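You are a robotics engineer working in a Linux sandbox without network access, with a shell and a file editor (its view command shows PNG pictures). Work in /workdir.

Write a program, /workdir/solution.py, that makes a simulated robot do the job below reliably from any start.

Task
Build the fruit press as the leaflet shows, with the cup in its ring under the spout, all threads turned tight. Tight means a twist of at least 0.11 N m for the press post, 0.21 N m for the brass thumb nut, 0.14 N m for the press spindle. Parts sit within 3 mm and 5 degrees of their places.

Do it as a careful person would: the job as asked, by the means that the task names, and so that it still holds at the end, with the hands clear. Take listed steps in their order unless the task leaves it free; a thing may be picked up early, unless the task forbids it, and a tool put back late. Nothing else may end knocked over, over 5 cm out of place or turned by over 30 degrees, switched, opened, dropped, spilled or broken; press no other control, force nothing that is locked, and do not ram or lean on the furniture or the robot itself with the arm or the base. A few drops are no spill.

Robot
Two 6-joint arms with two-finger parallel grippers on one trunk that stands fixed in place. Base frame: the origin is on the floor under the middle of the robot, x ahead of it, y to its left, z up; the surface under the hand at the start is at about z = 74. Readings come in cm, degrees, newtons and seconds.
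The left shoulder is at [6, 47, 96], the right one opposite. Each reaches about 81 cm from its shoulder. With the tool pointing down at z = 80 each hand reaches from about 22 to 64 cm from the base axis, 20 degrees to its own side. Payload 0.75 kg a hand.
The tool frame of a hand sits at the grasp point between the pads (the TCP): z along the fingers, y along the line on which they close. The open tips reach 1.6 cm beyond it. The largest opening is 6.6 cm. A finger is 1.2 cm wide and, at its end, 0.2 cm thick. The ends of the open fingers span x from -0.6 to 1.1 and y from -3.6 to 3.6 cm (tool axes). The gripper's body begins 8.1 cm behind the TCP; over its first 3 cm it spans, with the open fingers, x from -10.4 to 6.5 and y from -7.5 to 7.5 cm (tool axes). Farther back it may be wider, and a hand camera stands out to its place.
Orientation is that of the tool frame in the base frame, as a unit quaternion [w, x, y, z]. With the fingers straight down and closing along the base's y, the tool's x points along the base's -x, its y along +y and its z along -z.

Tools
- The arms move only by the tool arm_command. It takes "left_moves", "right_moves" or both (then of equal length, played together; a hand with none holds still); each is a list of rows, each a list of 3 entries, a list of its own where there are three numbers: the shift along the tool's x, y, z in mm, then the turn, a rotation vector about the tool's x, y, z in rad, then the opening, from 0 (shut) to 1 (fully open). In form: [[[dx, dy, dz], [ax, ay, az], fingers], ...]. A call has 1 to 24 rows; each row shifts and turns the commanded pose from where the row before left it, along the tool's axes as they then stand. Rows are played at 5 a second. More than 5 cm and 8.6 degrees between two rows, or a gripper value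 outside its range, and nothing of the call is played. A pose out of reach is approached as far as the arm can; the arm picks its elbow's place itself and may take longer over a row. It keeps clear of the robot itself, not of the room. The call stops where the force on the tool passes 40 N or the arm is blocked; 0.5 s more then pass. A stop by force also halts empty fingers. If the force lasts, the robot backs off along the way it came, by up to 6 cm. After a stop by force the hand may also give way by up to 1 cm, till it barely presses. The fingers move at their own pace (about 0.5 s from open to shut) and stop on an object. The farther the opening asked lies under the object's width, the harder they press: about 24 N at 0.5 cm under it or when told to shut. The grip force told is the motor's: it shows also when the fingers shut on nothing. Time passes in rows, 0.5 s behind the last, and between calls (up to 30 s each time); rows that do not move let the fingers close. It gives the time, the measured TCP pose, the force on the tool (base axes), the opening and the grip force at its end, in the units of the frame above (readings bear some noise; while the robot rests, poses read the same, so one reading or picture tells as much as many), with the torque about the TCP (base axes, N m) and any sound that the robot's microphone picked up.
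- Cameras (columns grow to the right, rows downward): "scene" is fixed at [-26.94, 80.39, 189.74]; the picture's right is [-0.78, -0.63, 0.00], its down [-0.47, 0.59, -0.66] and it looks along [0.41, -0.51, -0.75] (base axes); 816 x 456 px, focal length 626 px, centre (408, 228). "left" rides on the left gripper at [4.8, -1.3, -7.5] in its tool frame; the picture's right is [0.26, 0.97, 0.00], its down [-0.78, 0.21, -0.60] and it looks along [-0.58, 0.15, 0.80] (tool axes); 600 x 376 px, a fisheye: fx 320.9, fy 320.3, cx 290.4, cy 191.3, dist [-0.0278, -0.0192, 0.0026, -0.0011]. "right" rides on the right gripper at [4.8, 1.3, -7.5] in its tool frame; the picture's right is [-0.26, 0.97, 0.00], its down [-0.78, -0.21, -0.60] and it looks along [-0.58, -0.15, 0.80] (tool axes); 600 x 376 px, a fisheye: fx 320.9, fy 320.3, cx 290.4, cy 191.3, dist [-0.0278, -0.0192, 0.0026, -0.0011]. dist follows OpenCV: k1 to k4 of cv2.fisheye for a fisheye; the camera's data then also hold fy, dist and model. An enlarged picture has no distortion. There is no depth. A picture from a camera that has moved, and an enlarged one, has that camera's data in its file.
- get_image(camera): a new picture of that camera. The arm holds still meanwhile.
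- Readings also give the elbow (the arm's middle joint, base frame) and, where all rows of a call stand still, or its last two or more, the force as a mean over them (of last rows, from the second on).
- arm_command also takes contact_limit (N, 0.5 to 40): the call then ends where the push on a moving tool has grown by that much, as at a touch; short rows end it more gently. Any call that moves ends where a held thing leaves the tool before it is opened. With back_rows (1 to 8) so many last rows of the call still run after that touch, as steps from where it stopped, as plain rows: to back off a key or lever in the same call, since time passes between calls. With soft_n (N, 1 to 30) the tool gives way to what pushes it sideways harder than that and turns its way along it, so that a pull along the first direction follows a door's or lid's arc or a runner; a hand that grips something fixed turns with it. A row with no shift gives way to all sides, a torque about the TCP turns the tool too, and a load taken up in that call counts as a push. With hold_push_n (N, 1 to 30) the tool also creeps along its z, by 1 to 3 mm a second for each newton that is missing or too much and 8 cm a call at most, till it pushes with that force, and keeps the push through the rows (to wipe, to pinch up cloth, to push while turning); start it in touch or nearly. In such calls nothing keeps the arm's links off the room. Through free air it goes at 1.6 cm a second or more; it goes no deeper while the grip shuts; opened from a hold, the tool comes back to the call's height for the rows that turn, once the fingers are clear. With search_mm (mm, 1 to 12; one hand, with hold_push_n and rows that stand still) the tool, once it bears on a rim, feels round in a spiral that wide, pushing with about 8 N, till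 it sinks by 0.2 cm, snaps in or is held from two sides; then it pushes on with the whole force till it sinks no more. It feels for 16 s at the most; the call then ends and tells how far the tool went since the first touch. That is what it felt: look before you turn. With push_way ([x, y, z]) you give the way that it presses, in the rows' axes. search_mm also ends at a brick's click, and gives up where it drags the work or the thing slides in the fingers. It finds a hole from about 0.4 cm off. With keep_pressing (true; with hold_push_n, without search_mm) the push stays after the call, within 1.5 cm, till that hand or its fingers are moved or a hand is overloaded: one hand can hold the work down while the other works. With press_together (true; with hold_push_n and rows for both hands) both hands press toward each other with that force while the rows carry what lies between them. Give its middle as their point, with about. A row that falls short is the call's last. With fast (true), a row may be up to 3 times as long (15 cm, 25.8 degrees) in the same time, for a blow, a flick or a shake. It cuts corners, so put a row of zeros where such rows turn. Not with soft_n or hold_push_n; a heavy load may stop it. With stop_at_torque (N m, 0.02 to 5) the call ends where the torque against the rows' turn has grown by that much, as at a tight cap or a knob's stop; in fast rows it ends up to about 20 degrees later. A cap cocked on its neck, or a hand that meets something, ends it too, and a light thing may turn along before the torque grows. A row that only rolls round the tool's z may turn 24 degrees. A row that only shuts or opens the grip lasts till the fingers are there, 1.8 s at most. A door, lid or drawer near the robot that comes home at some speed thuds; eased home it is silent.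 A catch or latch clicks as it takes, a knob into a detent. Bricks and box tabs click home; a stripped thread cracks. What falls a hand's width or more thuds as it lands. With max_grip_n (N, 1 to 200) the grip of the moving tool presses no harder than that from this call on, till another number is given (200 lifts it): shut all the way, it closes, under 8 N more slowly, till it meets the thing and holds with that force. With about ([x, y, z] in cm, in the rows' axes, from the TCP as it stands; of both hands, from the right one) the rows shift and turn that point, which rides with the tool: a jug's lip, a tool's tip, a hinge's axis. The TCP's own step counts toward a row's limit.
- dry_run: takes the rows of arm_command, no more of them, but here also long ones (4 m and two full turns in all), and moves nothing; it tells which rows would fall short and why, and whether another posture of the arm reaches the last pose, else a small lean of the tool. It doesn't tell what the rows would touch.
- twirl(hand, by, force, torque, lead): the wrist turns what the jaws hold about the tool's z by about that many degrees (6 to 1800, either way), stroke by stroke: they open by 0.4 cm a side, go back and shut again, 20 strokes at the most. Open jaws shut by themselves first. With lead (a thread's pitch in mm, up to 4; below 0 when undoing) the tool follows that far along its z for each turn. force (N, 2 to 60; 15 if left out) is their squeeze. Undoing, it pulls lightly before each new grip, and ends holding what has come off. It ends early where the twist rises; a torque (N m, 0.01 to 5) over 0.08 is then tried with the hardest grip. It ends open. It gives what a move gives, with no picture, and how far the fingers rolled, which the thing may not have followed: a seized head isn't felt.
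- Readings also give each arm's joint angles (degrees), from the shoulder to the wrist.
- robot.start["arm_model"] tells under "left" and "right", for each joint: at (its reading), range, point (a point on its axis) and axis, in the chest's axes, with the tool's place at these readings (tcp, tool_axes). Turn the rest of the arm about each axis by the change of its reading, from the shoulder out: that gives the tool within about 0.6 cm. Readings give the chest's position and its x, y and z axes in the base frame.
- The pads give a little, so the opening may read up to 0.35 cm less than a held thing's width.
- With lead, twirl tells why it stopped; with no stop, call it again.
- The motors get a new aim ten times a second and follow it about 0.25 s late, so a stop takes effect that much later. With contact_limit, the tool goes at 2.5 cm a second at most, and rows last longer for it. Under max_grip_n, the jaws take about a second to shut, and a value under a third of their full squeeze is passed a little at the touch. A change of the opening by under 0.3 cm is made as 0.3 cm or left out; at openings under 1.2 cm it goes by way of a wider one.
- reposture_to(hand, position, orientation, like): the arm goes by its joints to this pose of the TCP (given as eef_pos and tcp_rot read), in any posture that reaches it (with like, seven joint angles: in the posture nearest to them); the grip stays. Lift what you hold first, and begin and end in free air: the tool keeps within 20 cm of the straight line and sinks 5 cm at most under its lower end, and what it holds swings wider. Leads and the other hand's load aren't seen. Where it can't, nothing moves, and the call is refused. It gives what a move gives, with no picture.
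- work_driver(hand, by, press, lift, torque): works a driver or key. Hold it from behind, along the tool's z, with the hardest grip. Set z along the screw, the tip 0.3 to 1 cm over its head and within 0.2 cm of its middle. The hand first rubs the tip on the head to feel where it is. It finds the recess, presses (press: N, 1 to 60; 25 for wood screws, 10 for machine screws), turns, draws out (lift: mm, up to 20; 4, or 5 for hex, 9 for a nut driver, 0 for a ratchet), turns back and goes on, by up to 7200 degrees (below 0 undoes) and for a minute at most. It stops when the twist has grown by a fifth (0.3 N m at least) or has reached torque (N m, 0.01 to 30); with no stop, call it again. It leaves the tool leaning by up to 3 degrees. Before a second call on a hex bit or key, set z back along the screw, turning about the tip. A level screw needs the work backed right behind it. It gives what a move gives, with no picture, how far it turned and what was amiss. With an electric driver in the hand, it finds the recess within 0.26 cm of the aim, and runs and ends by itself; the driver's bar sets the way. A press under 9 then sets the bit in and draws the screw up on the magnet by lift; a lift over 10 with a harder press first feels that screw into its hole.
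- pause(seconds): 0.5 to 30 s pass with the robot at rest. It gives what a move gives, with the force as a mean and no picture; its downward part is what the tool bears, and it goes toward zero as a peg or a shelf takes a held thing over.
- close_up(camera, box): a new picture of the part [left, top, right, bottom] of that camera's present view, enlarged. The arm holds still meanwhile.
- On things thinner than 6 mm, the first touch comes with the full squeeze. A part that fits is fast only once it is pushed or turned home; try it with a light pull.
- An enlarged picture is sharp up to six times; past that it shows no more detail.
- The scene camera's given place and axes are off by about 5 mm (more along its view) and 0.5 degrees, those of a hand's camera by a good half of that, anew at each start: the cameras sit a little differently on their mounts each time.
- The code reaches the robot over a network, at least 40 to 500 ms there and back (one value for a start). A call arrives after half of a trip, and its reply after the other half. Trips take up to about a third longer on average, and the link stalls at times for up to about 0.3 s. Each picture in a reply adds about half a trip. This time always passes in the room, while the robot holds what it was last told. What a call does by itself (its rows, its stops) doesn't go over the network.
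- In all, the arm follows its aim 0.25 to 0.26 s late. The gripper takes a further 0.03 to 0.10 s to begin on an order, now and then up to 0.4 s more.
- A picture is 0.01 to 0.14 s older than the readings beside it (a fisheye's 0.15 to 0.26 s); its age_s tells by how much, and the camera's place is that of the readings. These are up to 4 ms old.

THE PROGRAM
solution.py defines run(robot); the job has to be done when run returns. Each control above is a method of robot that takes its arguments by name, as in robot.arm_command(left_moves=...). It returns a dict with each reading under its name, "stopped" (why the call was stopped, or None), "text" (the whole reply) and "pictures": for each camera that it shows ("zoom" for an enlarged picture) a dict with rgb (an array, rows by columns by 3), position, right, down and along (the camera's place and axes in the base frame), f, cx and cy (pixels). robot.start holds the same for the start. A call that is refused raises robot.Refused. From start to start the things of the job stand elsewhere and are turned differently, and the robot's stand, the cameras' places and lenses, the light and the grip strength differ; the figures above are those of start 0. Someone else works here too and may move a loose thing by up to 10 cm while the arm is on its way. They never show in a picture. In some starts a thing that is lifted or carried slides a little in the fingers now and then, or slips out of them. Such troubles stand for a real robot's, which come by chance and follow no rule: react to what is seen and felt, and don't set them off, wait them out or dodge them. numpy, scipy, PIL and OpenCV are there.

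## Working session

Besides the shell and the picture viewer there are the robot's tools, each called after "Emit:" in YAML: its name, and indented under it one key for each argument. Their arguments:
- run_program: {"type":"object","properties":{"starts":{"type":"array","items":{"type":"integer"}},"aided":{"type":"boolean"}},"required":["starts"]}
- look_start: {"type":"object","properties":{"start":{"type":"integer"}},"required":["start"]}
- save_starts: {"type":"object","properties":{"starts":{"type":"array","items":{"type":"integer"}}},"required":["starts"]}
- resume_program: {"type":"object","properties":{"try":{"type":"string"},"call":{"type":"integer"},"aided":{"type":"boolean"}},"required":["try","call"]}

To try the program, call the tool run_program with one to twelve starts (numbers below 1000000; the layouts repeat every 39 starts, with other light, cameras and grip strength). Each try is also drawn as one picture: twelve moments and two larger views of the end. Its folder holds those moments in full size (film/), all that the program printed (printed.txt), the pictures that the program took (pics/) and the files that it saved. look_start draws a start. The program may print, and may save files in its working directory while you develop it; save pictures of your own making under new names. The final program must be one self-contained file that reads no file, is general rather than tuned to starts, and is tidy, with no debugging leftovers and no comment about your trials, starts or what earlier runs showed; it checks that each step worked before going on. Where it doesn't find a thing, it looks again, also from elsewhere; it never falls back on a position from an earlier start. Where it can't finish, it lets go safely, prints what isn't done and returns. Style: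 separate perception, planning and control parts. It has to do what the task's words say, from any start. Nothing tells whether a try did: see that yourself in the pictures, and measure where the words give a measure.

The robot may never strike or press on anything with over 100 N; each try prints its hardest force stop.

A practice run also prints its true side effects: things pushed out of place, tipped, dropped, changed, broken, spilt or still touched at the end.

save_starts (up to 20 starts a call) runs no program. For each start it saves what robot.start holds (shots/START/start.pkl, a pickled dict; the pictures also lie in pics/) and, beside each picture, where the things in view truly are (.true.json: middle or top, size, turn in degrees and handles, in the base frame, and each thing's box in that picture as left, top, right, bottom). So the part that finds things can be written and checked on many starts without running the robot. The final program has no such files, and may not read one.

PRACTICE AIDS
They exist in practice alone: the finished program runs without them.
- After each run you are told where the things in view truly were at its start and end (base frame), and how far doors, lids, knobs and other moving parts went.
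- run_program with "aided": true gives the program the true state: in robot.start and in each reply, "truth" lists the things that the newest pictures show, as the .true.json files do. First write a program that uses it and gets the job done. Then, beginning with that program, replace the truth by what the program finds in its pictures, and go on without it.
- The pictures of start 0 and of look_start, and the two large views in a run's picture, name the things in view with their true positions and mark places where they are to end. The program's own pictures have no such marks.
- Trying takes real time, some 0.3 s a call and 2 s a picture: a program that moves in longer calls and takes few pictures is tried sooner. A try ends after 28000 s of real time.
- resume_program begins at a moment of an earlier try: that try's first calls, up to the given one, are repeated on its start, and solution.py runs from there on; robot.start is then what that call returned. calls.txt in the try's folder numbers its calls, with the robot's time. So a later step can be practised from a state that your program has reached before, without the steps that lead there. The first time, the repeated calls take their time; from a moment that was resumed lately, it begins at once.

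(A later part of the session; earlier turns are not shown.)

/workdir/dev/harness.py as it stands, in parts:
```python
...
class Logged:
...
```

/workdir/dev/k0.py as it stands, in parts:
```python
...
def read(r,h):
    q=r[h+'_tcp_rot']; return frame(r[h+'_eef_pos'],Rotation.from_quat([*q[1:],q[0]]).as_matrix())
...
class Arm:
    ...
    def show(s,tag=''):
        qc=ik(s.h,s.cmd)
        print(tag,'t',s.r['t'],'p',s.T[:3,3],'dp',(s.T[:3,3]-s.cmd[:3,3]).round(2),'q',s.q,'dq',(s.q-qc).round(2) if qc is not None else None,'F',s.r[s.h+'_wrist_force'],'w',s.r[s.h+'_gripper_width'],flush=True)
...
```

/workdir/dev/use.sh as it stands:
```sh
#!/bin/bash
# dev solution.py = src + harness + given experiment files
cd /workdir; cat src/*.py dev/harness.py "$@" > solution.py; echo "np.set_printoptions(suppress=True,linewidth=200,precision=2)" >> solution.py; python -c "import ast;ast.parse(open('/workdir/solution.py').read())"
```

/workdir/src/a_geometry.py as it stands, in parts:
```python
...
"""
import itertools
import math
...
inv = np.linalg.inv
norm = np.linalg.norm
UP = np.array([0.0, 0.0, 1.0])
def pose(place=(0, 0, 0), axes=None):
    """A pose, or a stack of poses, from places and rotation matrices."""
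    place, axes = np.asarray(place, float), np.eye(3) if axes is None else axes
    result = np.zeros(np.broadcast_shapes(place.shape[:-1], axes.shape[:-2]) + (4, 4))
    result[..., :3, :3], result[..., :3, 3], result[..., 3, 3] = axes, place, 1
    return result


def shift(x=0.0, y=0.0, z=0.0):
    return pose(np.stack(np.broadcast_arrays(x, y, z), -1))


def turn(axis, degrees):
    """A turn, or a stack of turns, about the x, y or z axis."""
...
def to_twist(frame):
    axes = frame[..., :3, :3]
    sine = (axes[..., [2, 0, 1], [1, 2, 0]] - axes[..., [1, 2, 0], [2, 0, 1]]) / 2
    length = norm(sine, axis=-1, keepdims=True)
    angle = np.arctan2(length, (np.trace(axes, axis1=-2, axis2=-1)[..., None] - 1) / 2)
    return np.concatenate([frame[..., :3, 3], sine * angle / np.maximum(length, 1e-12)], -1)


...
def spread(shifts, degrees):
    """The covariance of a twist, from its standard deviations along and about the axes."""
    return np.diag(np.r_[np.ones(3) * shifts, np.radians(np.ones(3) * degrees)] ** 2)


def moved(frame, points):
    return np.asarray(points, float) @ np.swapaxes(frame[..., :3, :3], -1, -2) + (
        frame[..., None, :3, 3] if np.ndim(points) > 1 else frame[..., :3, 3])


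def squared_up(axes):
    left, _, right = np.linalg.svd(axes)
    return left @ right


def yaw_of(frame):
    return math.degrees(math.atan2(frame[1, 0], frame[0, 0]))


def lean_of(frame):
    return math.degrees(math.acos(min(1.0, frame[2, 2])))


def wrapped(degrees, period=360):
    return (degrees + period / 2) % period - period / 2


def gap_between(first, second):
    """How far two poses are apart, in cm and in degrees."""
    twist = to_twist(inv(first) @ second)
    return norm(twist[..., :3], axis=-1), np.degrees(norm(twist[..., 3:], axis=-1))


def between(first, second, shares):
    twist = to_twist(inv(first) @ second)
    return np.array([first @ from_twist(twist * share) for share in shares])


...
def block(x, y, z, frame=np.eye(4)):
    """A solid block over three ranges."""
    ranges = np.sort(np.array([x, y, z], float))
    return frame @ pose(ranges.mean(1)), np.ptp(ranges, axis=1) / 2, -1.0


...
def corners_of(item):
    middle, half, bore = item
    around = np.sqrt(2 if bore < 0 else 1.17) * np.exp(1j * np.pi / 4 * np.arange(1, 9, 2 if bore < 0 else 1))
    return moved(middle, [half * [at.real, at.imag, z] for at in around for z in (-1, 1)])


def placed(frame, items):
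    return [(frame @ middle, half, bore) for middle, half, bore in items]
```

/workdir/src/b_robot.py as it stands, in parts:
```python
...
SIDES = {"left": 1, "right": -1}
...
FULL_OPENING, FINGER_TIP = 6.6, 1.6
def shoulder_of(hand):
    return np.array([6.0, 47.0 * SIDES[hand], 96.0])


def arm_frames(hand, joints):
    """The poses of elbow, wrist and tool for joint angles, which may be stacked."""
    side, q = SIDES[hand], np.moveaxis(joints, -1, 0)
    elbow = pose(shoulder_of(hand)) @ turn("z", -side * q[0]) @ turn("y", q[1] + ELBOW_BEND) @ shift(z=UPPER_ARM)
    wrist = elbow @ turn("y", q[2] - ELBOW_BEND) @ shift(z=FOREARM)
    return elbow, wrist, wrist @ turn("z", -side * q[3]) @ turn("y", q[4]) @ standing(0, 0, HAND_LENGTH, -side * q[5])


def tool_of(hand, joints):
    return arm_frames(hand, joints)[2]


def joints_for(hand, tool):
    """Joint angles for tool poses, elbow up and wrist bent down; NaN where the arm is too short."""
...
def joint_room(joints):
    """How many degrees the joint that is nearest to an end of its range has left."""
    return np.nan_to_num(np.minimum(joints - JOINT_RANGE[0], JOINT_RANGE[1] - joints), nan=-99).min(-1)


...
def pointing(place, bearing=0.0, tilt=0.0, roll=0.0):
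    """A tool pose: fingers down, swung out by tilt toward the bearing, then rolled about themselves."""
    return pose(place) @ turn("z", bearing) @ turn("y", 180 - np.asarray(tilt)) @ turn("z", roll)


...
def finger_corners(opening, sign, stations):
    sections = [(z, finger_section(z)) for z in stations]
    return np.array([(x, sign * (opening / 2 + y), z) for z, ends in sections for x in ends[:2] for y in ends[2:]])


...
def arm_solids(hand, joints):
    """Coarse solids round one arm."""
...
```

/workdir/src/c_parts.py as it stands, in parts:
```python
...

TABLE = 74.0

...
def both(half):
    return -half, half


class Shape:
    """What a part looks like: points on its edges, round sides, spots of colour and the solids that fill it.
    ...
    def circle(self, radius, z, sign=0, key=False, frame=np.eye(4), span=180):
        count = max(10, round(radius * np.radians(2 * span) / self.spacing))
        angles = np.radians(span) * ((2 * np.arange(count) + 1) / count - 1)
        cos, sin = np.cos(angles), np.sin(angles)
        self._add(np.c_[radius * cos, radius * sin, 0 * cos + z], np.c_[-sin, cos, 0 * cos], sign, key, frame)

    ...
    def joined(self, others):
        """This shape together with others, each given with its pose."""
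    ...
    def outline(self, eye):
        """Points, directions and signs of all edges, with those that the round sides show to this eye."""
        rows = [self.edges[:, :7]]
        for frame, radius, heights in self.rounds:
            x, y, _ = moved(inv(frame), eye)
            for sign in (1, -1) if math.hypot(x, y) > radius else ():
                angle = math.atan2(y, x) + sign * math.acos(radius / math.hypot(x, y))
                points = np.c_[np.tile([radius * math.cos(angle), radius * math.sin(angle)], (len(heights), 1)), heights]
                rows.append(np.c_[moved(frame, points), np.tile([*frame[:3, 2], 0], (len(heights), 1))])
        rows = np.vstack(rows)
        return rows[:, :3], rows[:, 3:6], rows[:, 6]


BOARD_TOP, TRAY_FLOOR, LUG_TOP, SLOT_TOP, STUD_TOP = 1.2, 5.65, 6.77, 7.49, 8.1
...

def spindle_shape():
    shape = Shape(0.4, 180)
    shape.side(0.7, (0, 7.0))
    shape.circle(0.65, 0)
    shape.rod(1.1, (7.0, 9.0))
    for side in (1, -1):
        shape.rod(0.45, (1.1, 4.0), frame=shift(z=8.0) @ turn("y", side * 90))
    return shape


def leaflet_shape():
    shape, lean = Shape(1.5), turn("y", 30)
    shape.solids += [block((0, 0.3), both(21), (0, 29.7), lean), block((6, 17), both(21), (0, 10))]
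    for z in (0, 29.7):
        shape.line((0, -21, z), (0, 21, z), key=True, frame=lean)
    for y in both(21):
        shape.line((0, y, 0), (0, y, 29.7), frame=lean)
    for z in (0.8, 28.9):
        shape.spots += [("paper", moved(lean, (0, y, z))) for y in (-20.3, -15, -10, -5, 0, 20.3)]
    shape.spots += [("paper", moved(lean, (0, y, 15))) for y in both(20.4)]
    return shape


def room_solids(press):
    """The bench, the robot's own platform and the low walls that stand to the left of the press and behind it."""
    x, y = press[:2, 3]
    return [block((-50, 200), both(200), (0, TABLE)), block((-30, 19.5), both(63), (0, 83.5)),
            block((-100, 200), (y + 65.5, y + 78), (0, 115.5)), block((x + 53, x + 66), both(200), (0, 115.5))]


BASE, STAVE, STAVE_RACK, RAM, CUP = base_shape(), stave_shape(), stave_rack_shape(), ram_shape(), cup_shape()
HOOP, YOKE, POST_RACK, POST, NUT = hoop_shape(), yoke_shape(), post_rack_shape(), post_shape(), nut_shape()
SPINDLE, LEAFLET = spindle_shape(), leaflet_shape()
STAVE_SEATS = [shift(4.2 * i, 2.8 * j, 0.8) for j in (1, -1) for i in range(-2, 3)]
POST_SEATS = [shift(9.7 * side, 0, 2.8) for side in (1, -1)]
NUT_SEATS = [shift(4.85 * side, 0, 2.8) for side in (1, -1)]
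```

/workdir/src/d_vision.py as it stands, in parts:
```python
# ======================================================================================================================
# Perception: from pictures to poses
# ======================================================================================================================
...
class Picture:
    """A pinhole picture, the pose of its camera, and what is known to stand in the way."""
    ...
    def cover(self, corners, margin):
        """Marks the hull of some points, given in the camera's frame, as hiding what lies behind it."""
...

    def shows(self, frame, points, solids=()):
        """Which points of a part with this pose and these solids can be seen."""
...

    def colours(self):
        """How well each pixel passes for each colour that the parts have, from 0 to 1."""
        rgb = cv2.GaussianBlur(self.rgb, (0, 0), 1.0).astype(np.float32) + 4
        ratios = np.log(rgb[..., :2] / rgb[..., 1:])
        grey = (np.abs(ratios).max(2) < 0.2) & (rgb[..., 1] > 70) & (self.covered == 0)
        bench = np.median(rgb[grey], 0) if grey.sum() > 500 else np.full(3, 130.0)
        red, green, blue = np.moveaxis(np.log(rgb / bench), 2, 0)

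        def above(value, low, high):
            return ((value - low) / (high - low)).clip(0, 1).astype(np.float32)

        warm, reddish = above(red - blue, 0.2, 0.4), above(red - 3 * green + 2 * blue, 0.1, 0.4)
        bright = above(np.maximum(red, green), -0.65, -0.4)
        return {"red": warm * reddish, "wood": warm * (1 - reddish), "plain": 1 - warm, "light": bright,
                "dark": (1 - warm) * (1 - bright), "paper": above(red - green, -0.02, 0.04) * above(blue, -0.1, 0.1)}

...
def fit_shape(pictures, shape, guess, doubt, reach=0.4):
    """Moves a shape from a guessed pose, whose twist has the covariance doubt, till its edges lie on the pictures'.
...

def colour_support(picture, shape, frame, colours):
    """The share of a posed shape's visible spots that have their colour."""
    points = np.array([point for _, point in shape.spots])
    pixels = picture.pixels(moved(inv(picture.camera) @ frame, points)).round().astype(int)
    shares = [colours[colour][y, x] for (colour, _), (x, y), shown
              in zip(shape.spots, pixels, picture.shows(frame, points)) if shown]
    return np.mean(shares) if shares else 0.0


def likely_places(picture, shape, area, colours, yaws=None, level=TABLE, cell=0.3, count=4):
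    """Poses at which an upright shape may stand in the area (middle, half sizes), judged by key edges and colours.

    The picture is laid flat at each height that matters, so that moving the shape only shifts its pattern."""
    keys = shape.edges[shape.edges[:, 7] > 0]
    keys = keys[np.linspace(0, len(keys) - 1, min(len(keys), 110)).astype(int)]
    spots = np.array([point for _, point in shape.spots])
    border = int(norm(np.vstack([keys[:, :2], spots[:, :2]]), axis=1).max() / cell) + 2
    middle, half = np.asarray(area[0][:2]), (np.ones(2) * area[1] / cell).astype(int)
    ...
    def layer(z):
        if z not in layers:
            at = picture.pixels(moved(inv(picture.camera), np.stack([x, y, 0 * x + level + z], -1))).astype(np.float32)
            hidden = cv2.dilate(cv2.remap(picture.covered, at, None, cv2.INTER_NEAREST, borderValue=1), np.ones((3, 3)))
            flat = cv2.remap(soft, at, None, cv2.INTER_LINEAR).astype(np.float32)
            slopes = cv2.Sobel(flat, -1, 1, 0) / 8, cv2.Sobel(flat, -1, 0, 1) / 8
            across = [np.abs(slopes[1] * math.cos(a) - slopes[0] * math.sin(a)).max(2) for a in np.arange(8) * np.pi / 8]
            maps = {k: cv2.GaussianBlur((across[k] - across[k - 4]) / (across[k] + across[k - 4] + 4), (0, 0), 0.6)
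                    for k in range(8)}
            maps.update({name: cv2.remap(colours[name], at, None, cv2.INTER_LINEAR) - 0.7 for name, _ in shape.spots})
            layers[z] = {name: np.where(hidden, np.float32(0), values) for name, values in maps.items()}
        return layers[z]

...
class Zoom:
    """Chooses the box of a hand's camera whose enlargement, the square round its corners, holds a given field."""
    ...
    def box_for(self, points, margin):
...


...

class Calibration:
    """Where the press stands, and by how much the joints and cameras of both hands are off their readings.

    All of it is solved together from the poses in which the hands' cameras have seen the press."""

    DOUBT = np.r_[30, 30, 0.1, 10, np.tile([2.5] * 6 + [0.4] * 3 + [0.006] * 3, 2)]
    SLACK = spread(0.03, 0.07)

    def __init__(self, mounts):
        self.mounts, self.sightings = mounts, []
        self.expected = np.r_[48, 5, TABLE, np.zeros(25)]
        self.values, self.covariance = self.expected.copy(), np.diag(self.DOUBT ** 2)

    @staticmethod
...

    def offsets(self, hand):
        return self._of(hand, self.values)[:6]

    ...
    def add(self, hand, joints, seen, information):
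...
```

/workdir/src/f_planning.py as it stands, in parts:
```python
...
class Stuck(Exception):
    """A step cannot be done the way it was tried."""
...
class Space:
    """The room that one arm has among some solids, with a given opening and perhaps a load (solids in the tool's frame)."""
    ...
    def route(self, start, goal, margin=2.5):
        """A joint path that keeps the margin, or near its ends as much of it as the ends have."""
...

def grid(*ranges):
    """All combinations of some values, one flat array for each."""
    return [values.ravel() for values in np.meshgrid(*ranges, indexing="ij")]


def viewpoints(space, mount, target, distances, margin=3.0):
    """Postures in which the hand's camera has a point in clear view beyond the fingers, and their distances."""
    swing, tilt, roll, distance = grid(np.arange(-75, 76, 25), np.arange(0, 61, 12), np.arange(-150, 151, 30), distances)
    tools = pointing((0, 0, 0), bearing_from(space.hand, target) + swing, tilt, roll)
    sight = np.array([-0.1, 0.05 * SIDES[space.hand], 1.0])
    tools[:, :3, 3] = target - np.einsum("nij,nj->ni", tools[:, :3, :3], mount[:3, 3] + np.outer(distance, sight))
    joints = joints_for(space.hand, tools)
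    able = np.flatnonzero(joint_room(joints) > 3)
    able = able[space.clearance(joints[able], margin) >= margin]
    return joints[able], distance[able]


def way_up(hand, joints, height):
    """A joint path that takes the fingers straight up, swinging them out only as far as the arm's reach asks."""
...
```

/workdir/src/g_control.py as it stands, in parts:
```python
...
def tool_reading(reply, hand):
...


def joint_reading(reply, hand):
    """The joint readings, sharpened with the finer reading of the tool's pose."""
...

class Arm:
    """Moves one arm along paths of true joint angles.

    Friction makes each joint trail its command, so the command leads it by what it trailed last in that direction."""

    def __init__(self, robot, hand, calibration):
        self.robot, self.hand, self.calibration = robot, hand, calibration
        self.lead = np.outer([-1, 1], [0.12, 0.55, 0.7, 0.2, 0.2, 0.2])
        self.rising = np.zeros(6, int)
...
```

View /workdir/view/a.png

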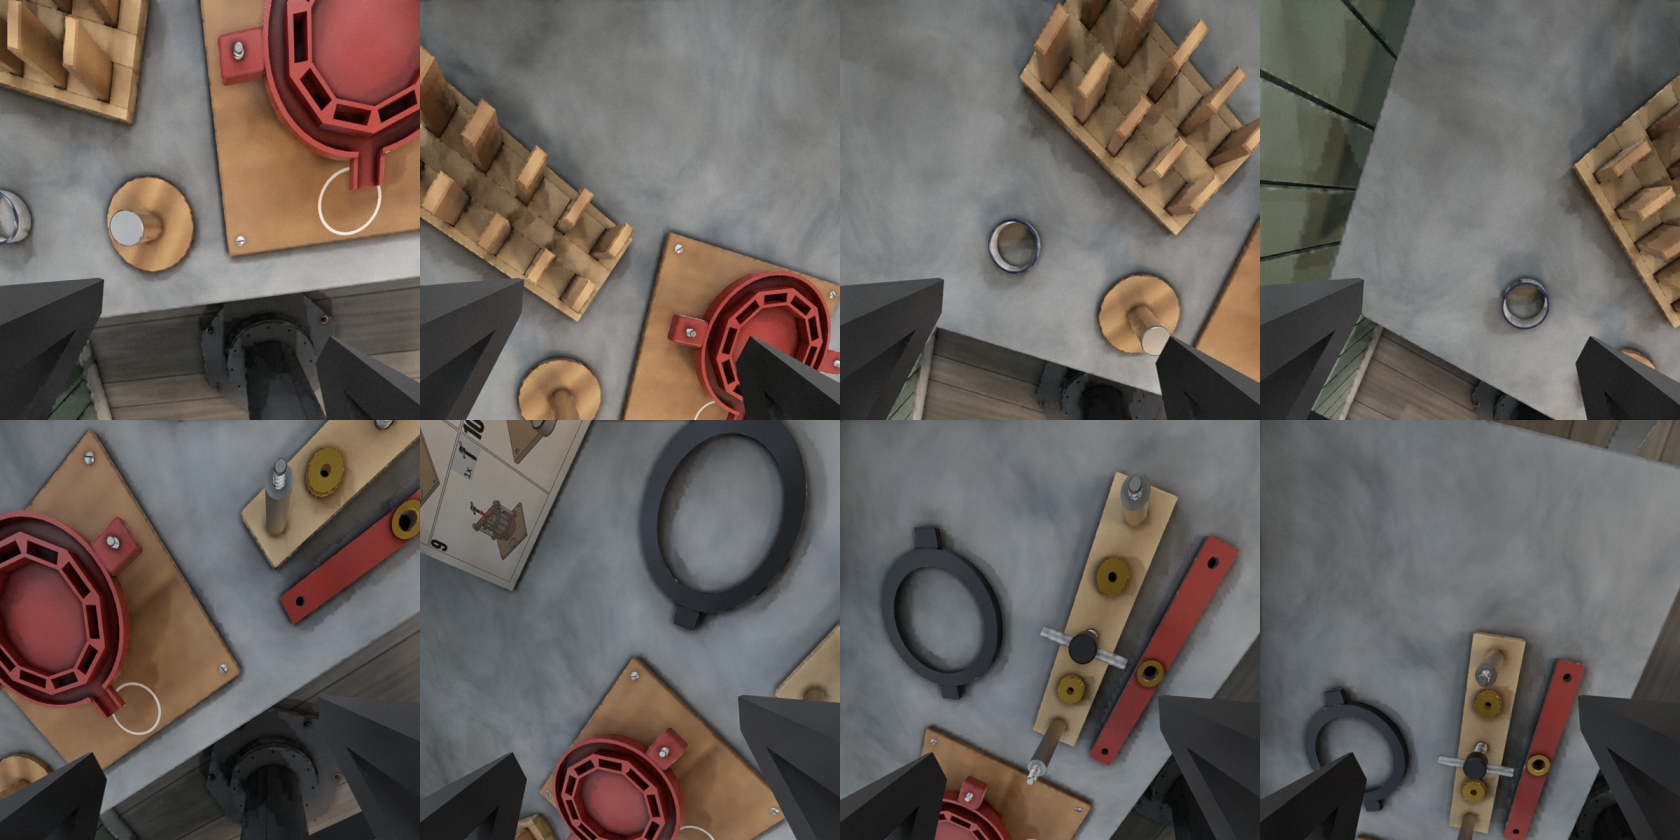

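```bash
cd /workdir; cat > src/e_scene.py <<'EOF'
# ======================================================================================================================
# Perception: what is where
# ======================================================================================================================

class Part:
    """A thing of the job: its pose on the bench or in the press, or else its pose in the tool that holds it."""

    def __init__(self, name, shape):
        self.name, self.shape = name, shape
        self.pose = self.in_tool = self.rack = self.seat = None
        self.built = False

    @property
    def solids(self):
        return [] if self.pose is None else placed(self.pose, self.shape.solids)


class World:
    """All that is known about the bench."""

    def __init__(self, calibration):
        self.calibration = calibration
        self.stave_rack, self.post_rack = Part("stave rack", STAVE_RACK), Part("post rack", POST_RACK)
        self.staves = self._racked("stave", STAVE, self.stave_rack, STAVE_SEATS)
        self.posts = self._racked("post", POST, self.post_rack, POST_SEATS)
        self.nuts = self._racked("nut", NUT, self.post_rack, NUT_SEATS)
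        self.hoop, self.ram, self.yoke = Part("hoop", HOOP), Part("ram", RAM), Part("yoke", YOKE)
        self.spindle, self.cup, self.leaflet = Part("spindle", SPINDLE), Part("cup", CUP), Part("leaflet", LEAFLET)
        self.loose = [self.stave_rack, self.post_rack, self.hoop, self.ram, self.yoke, self.cup, self.leaflet, self.spindle]
        self.parts = self.loose + self.staves + self.posts + self.nuts
        self.surveyed = False

    @staticmethod
    def _racked(name, shape, rack, seats):
        parts = [Part(f"{name} {k + 1}", shape) for k in range(len(seats))]
        for part, seat in zip(parts, seats):
            part.rack, part.seat = rack, seat
        return parts

    @property
    def press(self):
        return self.calibration.press

    def contents(self, rack):
        return [part for part in self.parts if part.rack is rack]

    def shape_of(self, part):
        """A part's shape with whatever stands in it."""
        return part.shape.joined([(inner.shape, inner.seat) for inner in self.contents(part)])

    def put(self, part, frame):
        part.pose = frame
        for inner in self.contents(part):
            inner.pose = None if frame is None else frame @ inner.seat

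    def part_solids(self, without=()):
        return [solid for part in self.parts if part not in without for solid in part.solids]

    def obstacles(self, without=()):
        """Everything that an arm has to keep off; before the survey that is all the room the parts might fill."""
        x, y = self.press[:2, 3]
        solids = room_solids(self.press) + placed(self.press, BASE.solids) + self.part_solids(without)
        if not self.surveyed:
            solids.append(block((0, 200), both(200), (0, TABLE + 17)))
        if self.leaflet.pose is None:
            solids.append(block((x + 17, 200), (y - 60, y + 5), (0, TABLE + 27)))
        return solids


Finding = namedtuple("Finding", "pose support")
UPRIGHT = spread([0.6, 0.6, 0.12], [0.3, 0.3, 3])


def footprint(picture, bench):
    """The middle and half sizes of the piece of the bench (lowest and highest corner) that a picture shows."""
    cells = np.stack([*grid(*(np.arange(bench[0][i], bench[1][i] + 1, 2.0) for i in (0, 1))), ], 1)
    cells = cells[picture.shows(np.eye(4), np.c_[cells, np.full(len(cells), TABLE + 2)])]
    return ((cells.min(0) + cells.max(0)) / 2, np.ptp(cells, axis=0) / 2 + 3) if len(cells) > 20 else None


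def find_shape(pictures, shape, bench, levels=(TABLE,), doubt=UPRIGHT, yaws=None, hints=()):
    """The pose on a piece of the bench at which a shape agrees best with some pictures, or None."""
    leads = []
    for picture in pictures:
        area = footprint(picture, bench)
        for level in levels if area else ():
            leads += likely_places(picture, shape, area, yaws, level, count=2)
    tried, findings = [], []
    for guess in [*hints, *(lead[1] for lead in sorted(leads, key=lambda lead: -lead[0]))]:
        if len(tried) < 5 and all(norm(guess[:3, 3] - other[:3, 3]) > 0.8 for other in tried):
            tried.append(guess)
            fit = fit_shape(pictures, shape, guess, doubt, 0.5)
            if fit.seen >= 25:
                findings.append(Finding(fit.pose, fit.support * min(1, 0.15 + colour_support(pictures, shape, fit.pose))))
    return max(findings, key=lambda finding: finding.support, default=None)


class Eyes:
    """Takes pictures with the hands' cameras and keeps the calibration and the world up to date with them."""

    def __init__(self, robot, world, arms):
        self.robot, self.world, self.arms, self.calibration = robot, world, arms, world.calibration
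        self.zoom = Zoom(robot.start["pictures"]["left"])

    def _aim(self, picture, hand, without=()):
        """Gives a picture its camera's true pose and all that may hide something from it, but for some parts."""
        picture.camera = tool_of(hand, picture.read + self.calibration.offsets(hand)) @ self.calibration.mount(hand)
        picture.hiders = picture.robot_solids + room_solids(self.world.press)[1:2] + self.world.part_solids(without)
        if BASE not in without:
            picture.hiders += placed(self.world.press, BASE.solids)
        return picture

    def photograph(self, hand, points, margin=0.04, without=()):
        """An enlarged picture that holds some points."""
        arm, mount = self.arms[hand], self.calibration.mount(hand)
        box = self.zoom.box_for(moved(inv(arm.tool @ mount), points), margin)
        picture = Picture(self.robot.close_up(camera=hand, box=box)["pictures"]["zoom"])
        picture.hand, picture.read = hand, arm.read
        for sign in (1, -1):
            picture.cover(moved(inv(mount), finger_corners(arm.width, sign, (1.7, -4.4, -5.6))), 0.012 * picture.focal)
        picture.robot_solids = [solid for other in self.arms.values() if other is not arm
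                                for solid in arm_solids(other.hand, other.joints)]
        picture.robot_solids += [solid for other in self.arms.values() if other.load and other.load not in without
                                 for solid in placed(other.tool @ other.load.in_tool, other.load.shape.solids)]
        return self._aim(picture, hand, without)

    def overview(self, reply):
        """Finds the press roughly in the picture of the scene camera. Tells whether that worked."""
        picture = Picture(reply["pictures"]["scene"])
        for arm in self.arms.values():
            for solid in arm_solids(arm.hand, arm.joints):
                picture.cover(moved(inv(picture.camera), corners_of(solid)), 1)
        found = find_shape([picture], BASE, ((25, -25), (72, 35)), doubt=spread([1, 1, 0.3], [0.4, 0.4, 3]),
                           yaws=np.arange(-20, 21, 4.0))
        if found and found.support > 0.55:
            self.calibration.expect(found.pose[:2, 3], 2.0)
        return bool(found and found.support > 0.55)

    def sight_press(self, hand):
        """Looks at the press and calibrates with it. Gives its pose as this hand sees it from here, or None."""
        calibration, arm = self.calibration, self.arms[hand]
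        doubt = calibration.doubt(hand, arm.read)
        off = math.sqrt(np.trace(doubt[:3, :3])) + 10 * math.sqrt(np.trace(doubt[3:, 3:]))
        corners = [corners_of(solid) for solid in BASE.solids if off > 0.3 or solid[0][2, 3] > 2]
        picture = self.photograph(hand, moved(calibration.press, np.vstack(corners)), 0.02 + min(0.3, off / 50), [BASE])
        guesses = [calibration.press]
        if off > 0.5:
            area, yaws = (calibration.press[:3, 3], min(30, 2 + 2 * off)), yaw_of(calibration.press) + np.arange(-9, 10, 3.0)
            leads = [lead for lift in ((-3, -1.5, 0, 1.5, 3) if off > 1.5 else (0,))
                     for lead in likely_places(picture, BASE, area, yaws, TABLE + lift, 0.4, 2)]
            guesses += [lead[1] for lead in sorted(leads, key=lambda lead: -lead[0])[:3]]
        fit = max((fit_shape([picture], BASE, guess, doubt, min(0.7, 0.1 + off)) for guess in guesses),
                  key=lambda fit: fit.support * (fit.seen >= 60))
        note("press", hand, off=off, support=fit.support, seen=fit.seen, err=to_twist(inv(calibration.press) @ fit.pose) * [1, 1, 1, 57, 57, 57], show=(picture, BASE, fit.pose), quiet=off < 0.3 and fit.support > 0.7)
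        if fit.seen < 60 or fit.support < (0.72 if off > 0.5 else 0.55):
            return None
        seen = inv(picture.camera) @ fit.pose
        calibration.add(hand, arm.read, seen, fit.information)
        return arm.tool @ calibration.mount(hand) @ seen

    def scan(self, hand):
        """A wide picture of what lies beyond the fingers."""
        return self.photograph(hand, moved(self.arms[hand].tool @ self.calibration.mount(hand), [(-0.65, -1.1, 1), (0.65, 0.2, 1)]), 0)

    def search(self, part, pictures, near=None):
        """Looks for a loose part in some pictures: all over the bench, or near a place. Tells whether it was found."""
        world, middle = self.world, self.world.press[:2, 3]
        bench = (middle - [23, 63], middle + [40, 63]) if near is None else (near[:2] - 14, near[:2] + 14)
        for picture in pictures:
            self._aim(picture, picture.hand, [part, *world.contents(part)])
        if part is world.spindle:
            found = self._spindle(pictures, bench)
        else:
            yaws = np.arange(-40, 41, 2.0) if part is world.leaflet else None
            found = find_shape(pictures, world.shape_of(part), bench, yaws=yaws)
        note("search", part.name, support=found and found.support, at=found and found.pose[:3, 3], yaw=found and yaw_of(found.pose), lean=found and lean_of(found.pose))
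        if found and found.support > 0.5:
            world.put(part, found.pose)
        return bool(found and found.support > 0.5)

    def _spindle(self, pictures, bench):
        """The spindle stands in the post rack or lies about."""
        findings = []
        if self.world.post_rack.pose is not None:
            upright = self.world.post_rack.pose @ SPINDLE_SEAT
            findings += [fit_shape(pictures, SPINDLE, upright @ turn("z", yaw), spread(0.15, [2, 2, 10]), 0.5)
                         for yaw in range(0, 180, 15)]
        lying = find_shape(pictures, LYING_SPINDLE, bench, (TABLE, TABLE + BOARD_TOP), spread([0.6, 0.6, 0.5], [10, 6, 4]))
        findings = [Finding(fit.pose, fit.support) for fit in findings if fit.seen >= 25]
        findings += [Finding(lying.pose @ LYING, lying.support)] if lying else []
        return max(findings, key=lambda finding: finding.support, default=None)


EOF
python - <<'EOF'
import re
def sub(f,a,b,n=1):
    s=open(f).read(); assert a in s,(f,a); open(f,'w').write(s.replace(a,b) if n==0 else s.replace(a,b,n))
v='/workdir/src/d_vision.py'
sub(v,"    def colours(self):","    @functools.cached_property\n    def colours(self):")
sub(v,'''        return {"red": warm * reddish, "wood": warm * (1 - reddish), "plain": 1 - warm, "light": bright,
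                "dark": (1 - warm) * (1 - bright), "paper": above(red - green, -0.02, 0.04) * above(blue, -0.1, 0.1)}''',
'''        shares = {"red": warm * reddish, "wood": warm * (1 - reddish), "plain": 1 - warm, "light": bright,
                  "dark": (1 - warm) * (1 - bright), "paper": above(red - blue, 0.04, 0.1) * above(blue, -0.6, -0.4)}
        return {name: (255 * share).astype(np.uint8) for name, share in shares.items()}''')
sub(v,"from 0 to 1.","from 0 to 255.")
s=open(v).read(); a=s.index("def colour_support"); b=s.index("def likely_places")
s=s[:a]+'''def colour_support(pictures, shape, frame):
    """The share of a posed shape's visible spots that have their colour."""
    points, shares = np.array([point for _, point in shape.spots]), []
    for picture in pictures:
        pixels = picture.pixels(moved(inv(picture.camera) @ frame, points)).round().astype(int)
        shares += [picture.colours[colour][y, x] / 255 for (colour, _), (x, y), shown
                   in zip(shape.spots, pixels, picture.shows(frame, points)) if shown]
    return np.mean(shares) if shares else 0.0


'''+s[b:]
s=s.replace("def likely_places(picture, shape, area, colours, yaws","def likely_places(picture, shape, area, yaws")
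s=s.replace("maps.update({name: cv2.remap(colours[name], at, None, cv2.INTER_LINEAR) - 0.7 for name, _ in shape.spots})","maps.update({name: cv2.remap(picture.colours[name], at, None, cv2.INTER_LINEAR) / np.float32(255) - 0.7\n                         for name in {name for name, _ in shape.spots}})")
s=s.replace('''    def offsets(self, hand):''','''    def expect(self, place, within):
        self.values[:2] = self.expected[:2] = place
        self.covariance[[0, 1], [0, 1]] = within ** 2

    def offsets(self, hand):''').replace("DOUBT = np.r_[30, 30, 0.1, 10,","DOUBT = np.r_[12, 12, 0.05, 4,")
open(v,'w').write(s)
sub('/workdir/src/a_geometry.py',"import itertools","import functools\nimport itertools")
sub('/workdir/src/a_geometry.py',"def squared_up",'''def quaternion_of(frame):
    vector = cv2.Rodrigues(frame[:3, :3].copy())[0].ravel()
    return [math.cos(norm(vector) / 2), *(vector / norm(vector) * math.sin(norm(vector) / 2)).tolist()]


def grid(*ranges):
    """All combinations of some values, one flat array for each."""
    return [values.ravel() for values in np.meshgrid(*ranges, indexing="ij")]


def squared_up''')
s=open('/workdir/src/f_planning.py').read(); a=s.index("def grid("); b=s.index("def viewpoints"); open('/workdir/src/f_planning.py','w').write(s[:a]+s[b:])
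p='/workdir/src/c_parts.py'
sub(p,"def leaflet_shape():",'''def lying_spindle_shape():
    shape = Shape(0.4).joined([(spindle_shape(), LYING)])
    for side in (1, -1):
        shape.edges = np.vstack([shape.edges, *(np.r_[moved(LYING, point), LYING[:3, :3] @ way, 0, 2][None] for point, way in
                                                [((side * 0.7, 0, z), UP) for z in np.arange(0.4, 7, 0.5)]
                                                + [((x * side, 0, z), (1, 0, 0)) for x in np.arange(1.5, 4, 0.4) for z in (7.55, 8.45)]
                                                + [((side * 1.1, 0, z), UP) for z in (7.3, 8.7)])])
    shape.spots += [("dark", moved(LYING, (x, 0, z))) for x in both(0.4) for z in (7.6, 8.4)]
    shape.spots += [("plain", moved(LYING, point)) for point in ((0, 0, 1), (0, 0, 4), (3, 0, 8), (-3, 0, 8))]
    return shape


def leaflet_shape():''')
sub(p,"def spindle_shape():",'''LYING = shift(-5, 0, 0.7) @ turn("y", 87) @ turn("z", 90)


def spindle_shape():''')
sub(p,"SPINDLE, LEAFLET = spindle_shape(), leaflet_shape()","SPINDLE, LYING_SPINDLE, LEAFLET = spindle_shape(), lying_spindle_shape(), leaflet_shape()\nSPINDLE_SEAT = shift(z=0.8)")
sub(p,"        rows = [self.edges[:, :7]]","        rows = [self.edges[self.edges[:, 7] < 2, :7]]")
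g='/workdir/src/g_control.py'
s=open(g).read(); a=s.index("class Arm:"); 
s=s[:a]+'''def usual_trail(hand, joints):
    """By how much the joints trail their commands when falling (first row) and rising, through weight and friction."""
    out = norm((arm_frames(hand, joints)[1][:3, 3] - shoulder_of(hand))[:2])
    return [0, -0.022 * out, -0.52, 0, -0.17, 0] + np.outer([-1, 1], [0.14, 0.2 + 0.012 * out, 0.42, 0.2, 0.23, 0.18])


class Arm:
    """Moves one arm along paths of true joint angles.

    Friction makes each joint trail its command, so the command leads it by what it has trailed in that direction."""

    JUMP = np.array([0.13, 0.2, 0.25, 0.45, 0.33, 0.4])

    def __init__(self, robot, hand, calibration):
        self.robot, self.hand, self.calibration = robot, hand, calibration
        self.extra_trail, self.rising = np.zeros((2, 6)), np.zeros(6, int)
        self.opening, self.load, self.in_step = FULL_OPENING, None, False
        self._take(robot.start)
        self.sent = tool_reading(robot.start, hand)

    def _take(self, reply):
        self.read = joint_reading(reply, self.hand)
        self.width, self.stopped = reply[self.hand + "_gripper_width"], reply.get("stopped")
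        self.force, self.torque = (np.array(reply[self.hand + key]) for key in ("_wrist_force", "_ft_torque"))

    @property
    def joints(self):
        return self.read + self.calibration.offsets(self.hand)

    @property
    def tool(self):
        return tool_of(self.hand, self.joints)

    def _trail(self, read):
        return usual_trail(self.hand, read) + self.extra_trail

    def get_in_step(self):
        """Rows are steps from the robot's commanded pose, which is only known after it was given in full."""
        tool = tool_of(self.hand, self.read)
        self._take(self.robot.reposture_to(hand=self.hand, position=tool[:3, 3].tolist(), orientation=quaternion_of(tool),
                                           like=np.insert(self.read, 2, 0).tolist()))
        self.sent, self.in_step = tool, True

    def _play(self, commands, openings=None, **options):
        """Sends commanded joint angles as rows."""
        tools = tool_of(self.hand, commands)
        openings = np.full(len(tools), self.opening) if openings is None else openings
        steps = to_twist(inv(np.concatenate([self.sent[None], tools[:-1]])) @ tools)
        rows = [[(10 * step[:3]).tolist(), step[3:].tolist(), float(np.clip(opening / FULL_OPENING, 0, 1))]
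                for step, opening in zip(steps, openings)]
        reply = self.robot.arm_command(**{self.hand + "_moves": rows}, **options)
        self._take(reply)
        self.sent = tool_reading(reply, self.hand) if self.stopped else tools[-1]
        self.in_step = self.in_step and not self.stopped

    @property
    def _command(self):
        command = joints_for(self.hand, self.sent)
        return self.read if np.isnan(command).any() else self.read + wrapped(command - self.read)

    def _commands(self, postures):
        """The commands that bring the joints to each posture in turn."""
        commands, reached = [self._command], self.read.copy()
        for goal in postures - self.calibration.offsets(self.hand):
            going = np.abs(goal - reached) > 0.15 * self.JUMP
            self.rising[going], reached[going] = (goal > reached)[going], goal[going]
            commands.append(np.where(going, reached + self._trail(reached)[self.rising, range(6)], commands[-1]))
        return np.array(commands[1:])

    def _learn(self, before):
        """Takes note of how far the joints trail after a move through free air."""
        surprise = self._command - self.read - self._trail(self.read)[self.rising, range(6)]
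        slid = (2 * self.rising - 1) * (self.read - before) > 0.8 * self.JUMP
        self.extra_trail[self.rising, range(6)] += 0.3 * surprise.clip(-1, 1) * slid

    def follow(self, path, pace=1.0, free=True, **options):
        """Runs along a joint path, starting and ending gently. Tells whether it got to the end."""
        far, turned = gap_between(*(tool_of(self.hand, part) for part in (path[:-1], path[1:])))
        run = np.r_[0, np.cumsum(np.max([far / 3.2, turned / 6.2, np.abs(np.diff(path, axis=0)).max(1) / 9], 0))] / pace
        legs = max(1, math.ceil(run[-1] / 19))
        ramp = np.ones(1)
        while ramp.sum() < run[-1] / legs:
            ramp = np.minimum(1, 0.3 * np.minimum(np.arange(len(ramp) + 1), np.arange(len(ramp), -1, -1)) + 0.3)
        for leg in range(legs):
            marks = (leg + np.cumsum(ramp) / ramp.sum()) * run[-1] / legs
            before = self.read
            self._play(self._commands(np.stack([np.interp(marks, run, angles) for angles in path.T], 1)), **options)
            if self.stopped:
                return False
            if free and self.in_step:
                self._learn(before)
        return True

    def trace(self, tools, pace=0.4, free=True, **options):
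        """Takes the tool through a series of poses."""
        path = np.vstack([self.joints, joints_for(self.hand, tools)])
        if not joint_room(path[1:]).min() > -4:
            raise Stuck(f"out of the {self.hand} arm's reach")
        return self.follow(path, pace, free, **options)

    def line(self, goal, pace=0.4, free=True, **options):
        far, turned = gap_between(self.tool, goal)
        return self.trace(between(self.tool, goal, np.linspace(0, 1, 2 + int(far + turned / 3))[1:]), pace, free, **options)

    def settle(self, goal, points, within=0.05, tries=6):
        """Corrects the tool till points that ride with it are where the goal puts them. Tells how far off they stay.

        A sticking joint cannot creep, so as few joints as will do back off a little and slide in anew."""
        weights = np.array([1, 1, 0.3]) / math.sqrt(len(points))

        def errors(joints):
            tool = tool_of(self.hand, joints)
            return np.r_[((moved(goal, points) - moved(tool, points)) * weights).ravel(), 2 * to_twist(inv(tool) @ goal)[3:]]

        for attempt in range(tries + 1):
            error = errors(self.joints)
            if attempt == tries or norm(error) < within:
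                note("settle", tries=attempt, off=norm(error), quiet=attempt < tries)
                return norm(error)
            rates = np.stack([(error - errors(self.joints + step)) / 0.01 for step in 0.01 * np.eye(6)], 1)
            scatter, options = 0.22 * self.JUMP * norm(rates, axis=0), []
            for chosen in itertools.product((0, 1), repeat=6):
                step = np.linalg.solve((rates * chosen).T @ (rates * chosen) + 2e-5 * np.eye(6), (rates * chosen).T @ error)
                options.append((norm(error - rates @ step) ** 2 + norm(scatter * chosen) ** 2, step))
            step = min(options[1:], key=lambda option: option[0])[1]
            sign, trail = 2 * self.rising - 1, self._trail(self.read)
            command = self._command + step
            back = command - sign * (step != 0) * (trail[1] - trail[0] + 1.6 * self.JUMP)
            self._play(np.array([back, back, command]))

    def open_to(self, opening, **options):
        self.opening = opening
        self._play(self._command[None], **options)


'''
open(g,'w').write(s)
EOF
cat > src/h_job.py <<'EOF'
# ======================================================================================================================
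# The job
# ======================================================================================================================

class Job:
    def __init__(self, robot):
        start = robot.start
        self.robot = robot
        self.calibration = Calibration({hand: inv(tool_reading(start, hand)) @ Picture(start["pictures"][hand]).stated for hand in SIDES})
        self.arms = {hand: Arm(robot, hand, self.calibration) for hand in SIDES}
        self.world = World(self.calibration)
        self.eyes = Eyes(robot, self.world, self.arms)

    def other(self, arm):
        return self.arms["left" if arm.hand == "right" else "right"]

    def space(self, arm, opening=None, without=()):
        """The room that an arm has as things stand."""
        other, load = self.other(arm), arm.load and placed(arm.load.in_tool, arm.load.shape.solids)
        solids = self.world.obstacles(without) + arm_solids(other.hand, other.joints)
        return Space(arm.hand, solids, max(arm.width, arm.opening) if opening is None else opening, load)

    def go(self, arm, joints, margin=2.5):
        """Takes an arm to a posture on a free way."""
        if not arm.follow(self.space(arm).route(arm.joints, joints, margin), 0.8 if arm.load else 1.0):
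            raise Stuck(f"the {arm.hand} arm was stopped on its way")

    def park(self, arm):
        if np.abs(arm.joints - parking(arm.hand)).max() > 5:
            self.go(arm, parking(arm.hand))
        if not arm.in_step:
            arm.get_in_step()

    def wake(self):
        """Brings both hands over the bench; one that starts by the wall or beyond it first climbs clear of it."""
        self.eyes.overview(self.robot.start)
        for arm in self.arms.values():
            aside = arm.tool[1, 3] - self.world.press[1, 3]
            if aside > 45:
                if aside < 72 and arm.tool[2, 3] < WALL_TOP - 2:
                    arm.follow(np.linspace(arm.joints, arm.joints + [20, 0, 0, 0, 0, 0], 9), 0.5)
                arm.follow(way_up(arm.hand, arm.joints, WALL_TOP + 9), 0.5)
                arm.follow(np.linspace(arm.joints, np.where([1, 0, 0, 0, 0, 1], parking(arm.hand), arm.joints), 30))
            arm.follow(np.linspace(arm.joints, parking(arm.hand), 30))
            arm.get_in_step()

    def calibrate(self, arm):
        """Looks at the press from postures that differ as much as they can."""
        hand, calibration = arm.hand, self.calibration
        for attempt in range(14):
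            known = np.array([s.joints for s in calibration.sightings if s.hand == hand]).reshape(-1, 6)
            if len(known) >= 7:
                return
            margin = 5.0 if len(known) < 2 else 3.0
            postures, far = viewpoints(self.space(arm), calibration.mount(hand), moved(calibration.press, (-2, 0, 5)), (26, 32, 40), margin)
            novelty = norm((postures[:, None] - np.vstack([known, arm.joints])) * [2, 1.5, 1, 0.7, 1, 0.5], axis=2).min(1)
            downward = -tool_of(hand, postures)[:, 2, 2]
            merit = np.minimum(novelty, 40 if len(known) < 2 else 200) - far - 0.12 * np.abs(postures - arm.joints).max(1)
            self.go(arm, postures[(merit + 100 * downward * (len(known) < 2)).argmax()], margin)
            self.eyes.sight_press(hand)
        raise Stuck(f"the {hand} camera does not find the press")

    def look_at(self, arm, target, distances, avoid=()):
        """Moves a camera to look down at a point, if it can from a place that differs from those to avoid."""
        mount = self.calibration.mount(arm.hand)
        postures, far = viewpoints(self.space(arm), mount, target, distances)
        if len(postures):
            tools = tool_of(arm.hand, postures)
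            merit = -150 * tools[:, 2, 2] - far - 0.15 * np.abs(postures - arm.joints).max(1)
            for place in avoid:
                merit -= 6 * (15 - norm((tools @ mount)[:, :3, 3] - place, axis=1)).clip(0)
            self.go(arm, postures[merit.argmax()])
        return len(postures) > 0

    def survey(self):
        """Calibrates both arms and finds all parts."""
        pictures = []
        for arm in self.arms.values():
            self.calibrate(arm)
            for x, y in ((-12, 10), (14, 12), (14, 38), (-8, 46), (-6, 28)):
                if self.look_at(arm, moved(self.world.press, (x, y * SIDES[arm.hand], 2)), (40, 46)):
                    pictures.append(self.eyes.scan(arm.hand))
            self.park(arm)
        for part in self.world.loose:
            self.eyes.search(part, pictures)
        self.world.surveyed = True
        self.pictures = pictures


EOF
cat >> src/f_planning.py <<'EOF'
def parking(hand):
    return joints_for(hand, pointing(shoulder_of(hand) + [24, -6 * SIDES[hand], 22], -14 * SIDES[hand], 10))


EOF
sed -i 's/^TABLE = 74.0/TABLE, WALL_TOP = 74.0, 115.5/; s/(0, 115.5))/(0, WALL_TOP))/g' src/c_parts.py
cat >> dev/harness.py <<'EOF'
NOTE={'robot':None,'k':0,'save':True,'all':False}
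def note(*words,show=None,quiet=False,**values):
    r=NOTE['robot']; f=lambda v:('%.2f'%v if isinstance(v,float) else str(v.round(2) if isinstance(v,np.ndarray) else v))
    line=f"[{r.n if r else ''}] "+' '.join(map(str,words))+' '+' '.join(k+'='+f(v) for k,v in values.items())
    if show is not None and NOTE['save']:
        NOTE['k']+=1; os.makedirs('show',exist_ok=True); pic=show[0]; im=pic.rgb.copy()
        for shape,frame in zip(show[1::2],show[2::2]):
            P=shape.outline(moved(inv(frame),pic.camera[:3,3]))[0]; P=P[pic.shows(frame,P,shape.solids)]
            for u in pic.pixels(moved(inv(pic.camera)@frame,P)): cv2.circle(im,tuple(np.round(u*16).astype(int).tolist()),14,(0,255,255),-1,cv2.LINE_AA,4)
        cv2.drawContours(im,cv2.findContours(pic.covered,cv2.RETR_EXTERNAL,cv2.CHAIN_APPROX_SIMPLE)[0],-1,(255,0,255),1)
        cv2.imwrite('show/%04d_%s.jpg'%(r.n if r else NOTE['k'],'_'.join(map(str,words)).replace(' ','')),im[...,::-1],[cv2.IMWRITE_JPEG_QUALITY,88])
    if NOTE['save']:
        with open('notes.txt','a') as o: o.write(line+'\n')
    if NOTE['all']: print(line)
def save_state(job,name):
    r=job.robot
    class P(pickle.Pickler):
        def persistent_id(s,o):
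            if o is r: return 'robot'
            if isinstance(o,Zoom): return 'zoom'
            for k,v in globals().items():
                if isinstance(v,Shape) and v is o: return k
        def reducer_override(s,o):
            if type(o).__name__ in ('Job','Arm','World','Eyes','Part','Calibration'): return (dict,(),None,None,iter({**o.__dict__,'__cls':type(o).__name__}.items()))
            if isinstance(o,Picture): return (type(None),())
            if isinstance(o,tuple) and hasattr(o,'_fields'): return (dict,([('__nt',type(o).__name__),('v',list(o))],))
            return NotImplemented
    os.makedirs('state',exist_ok=True)
    with open(f'state/{r.n}_{name}.pkl','wb') as f: P(f).dump(job)
def load_state(path,robot):
    class U(pickle.Unpickler):
        def persistent_load(s,k): return robot if k=='robot' else Zoom(pickle.load(open('/workdir/shots/0/start.pkl','rb'))['pictures']['left']) if k=='zoom' else globals()[k]
    memo={}
    def fix(o):
        if id(o) in memo: return memo[id(o)]
        if isinstance(o,dict) and '__cls' in o:
            n=memo[id(o)]=object.__new__(globals()[o['__cls']]); n.__dict__.update({k:fix(v) for k,v in o.items() if k!='__cls'}); return n
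        if isinstance(o,dict) and '__nt' in o: return globals()[o['__nt']](*map(fix,o['v']))
        if isinstance(o,dict): n=memo[id(o)]={}; n.update({k:fix(v) for k,v in o.items()}); return n
        if isinstance(o,list): n=memo[id(o)]=[]; n.extend(map(fix,o)); return n
        return o
    root=U(open(path,'rb')).load(); return fix(root)
EOF
cat > dev/e8.py <<'EOF'
def run(robot):
    robot=NOTE['robot']=Logged(robot); job=Job(robot); job.wake(); job.survey(); save_state(job,'survey'); W=job.world
    LOG=[]
    for hand,parts in (('left',[W.ram,W.cup]),('right',[W.hoop,W.yoke,W.post_rack,W.spindle])):
        a=job.arms[hand]
        for p in parts:
            if p.pose is None: continue
            sh=W.shape_of(p); pts=moved(p.pose,np.vstack([corners_of(s) for s in sh.solids])); c=(pts.min(0)+pts.max(0))/2; size=norm(np.ptp(pts,axis=0))
            Q,D=viewpoints(job.space(a),job.calibration.mount(hand),c,[max(15,size*.9),max(20,size*1.1)],2.5); E=(tool_of(hand,Q)@job.calibration.mount(hand))[:,:3,3]; ch=[int(E[:,2].argmax())]
            while len(ch)<5: ch.append(int((norm(E[:,None]-E[ch],axis=2).min(1)-0.02*np.abs(Q-Q[ch[-1]]).max(1)).argmax()))
            for k in ch:
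                job.go(a,Q[k]); pic=job.eyes.photograph(hand,pts,0.03); LOG.append(dict(name=p.name,pose=p.pose,camera=pic.camera,covered=pic.covered,hiders=W.part_solids([p,*W.contents(p)]),data=robot.last['pictures']['zoom']))
        job.park(a)
    pickle.dump(LOG,open('parts.pkl','wb')); print('t',robot.t,'cpu',time.process_time())
EOF
dev/use.sh dev/e8.py
```

```text
(no output)
```

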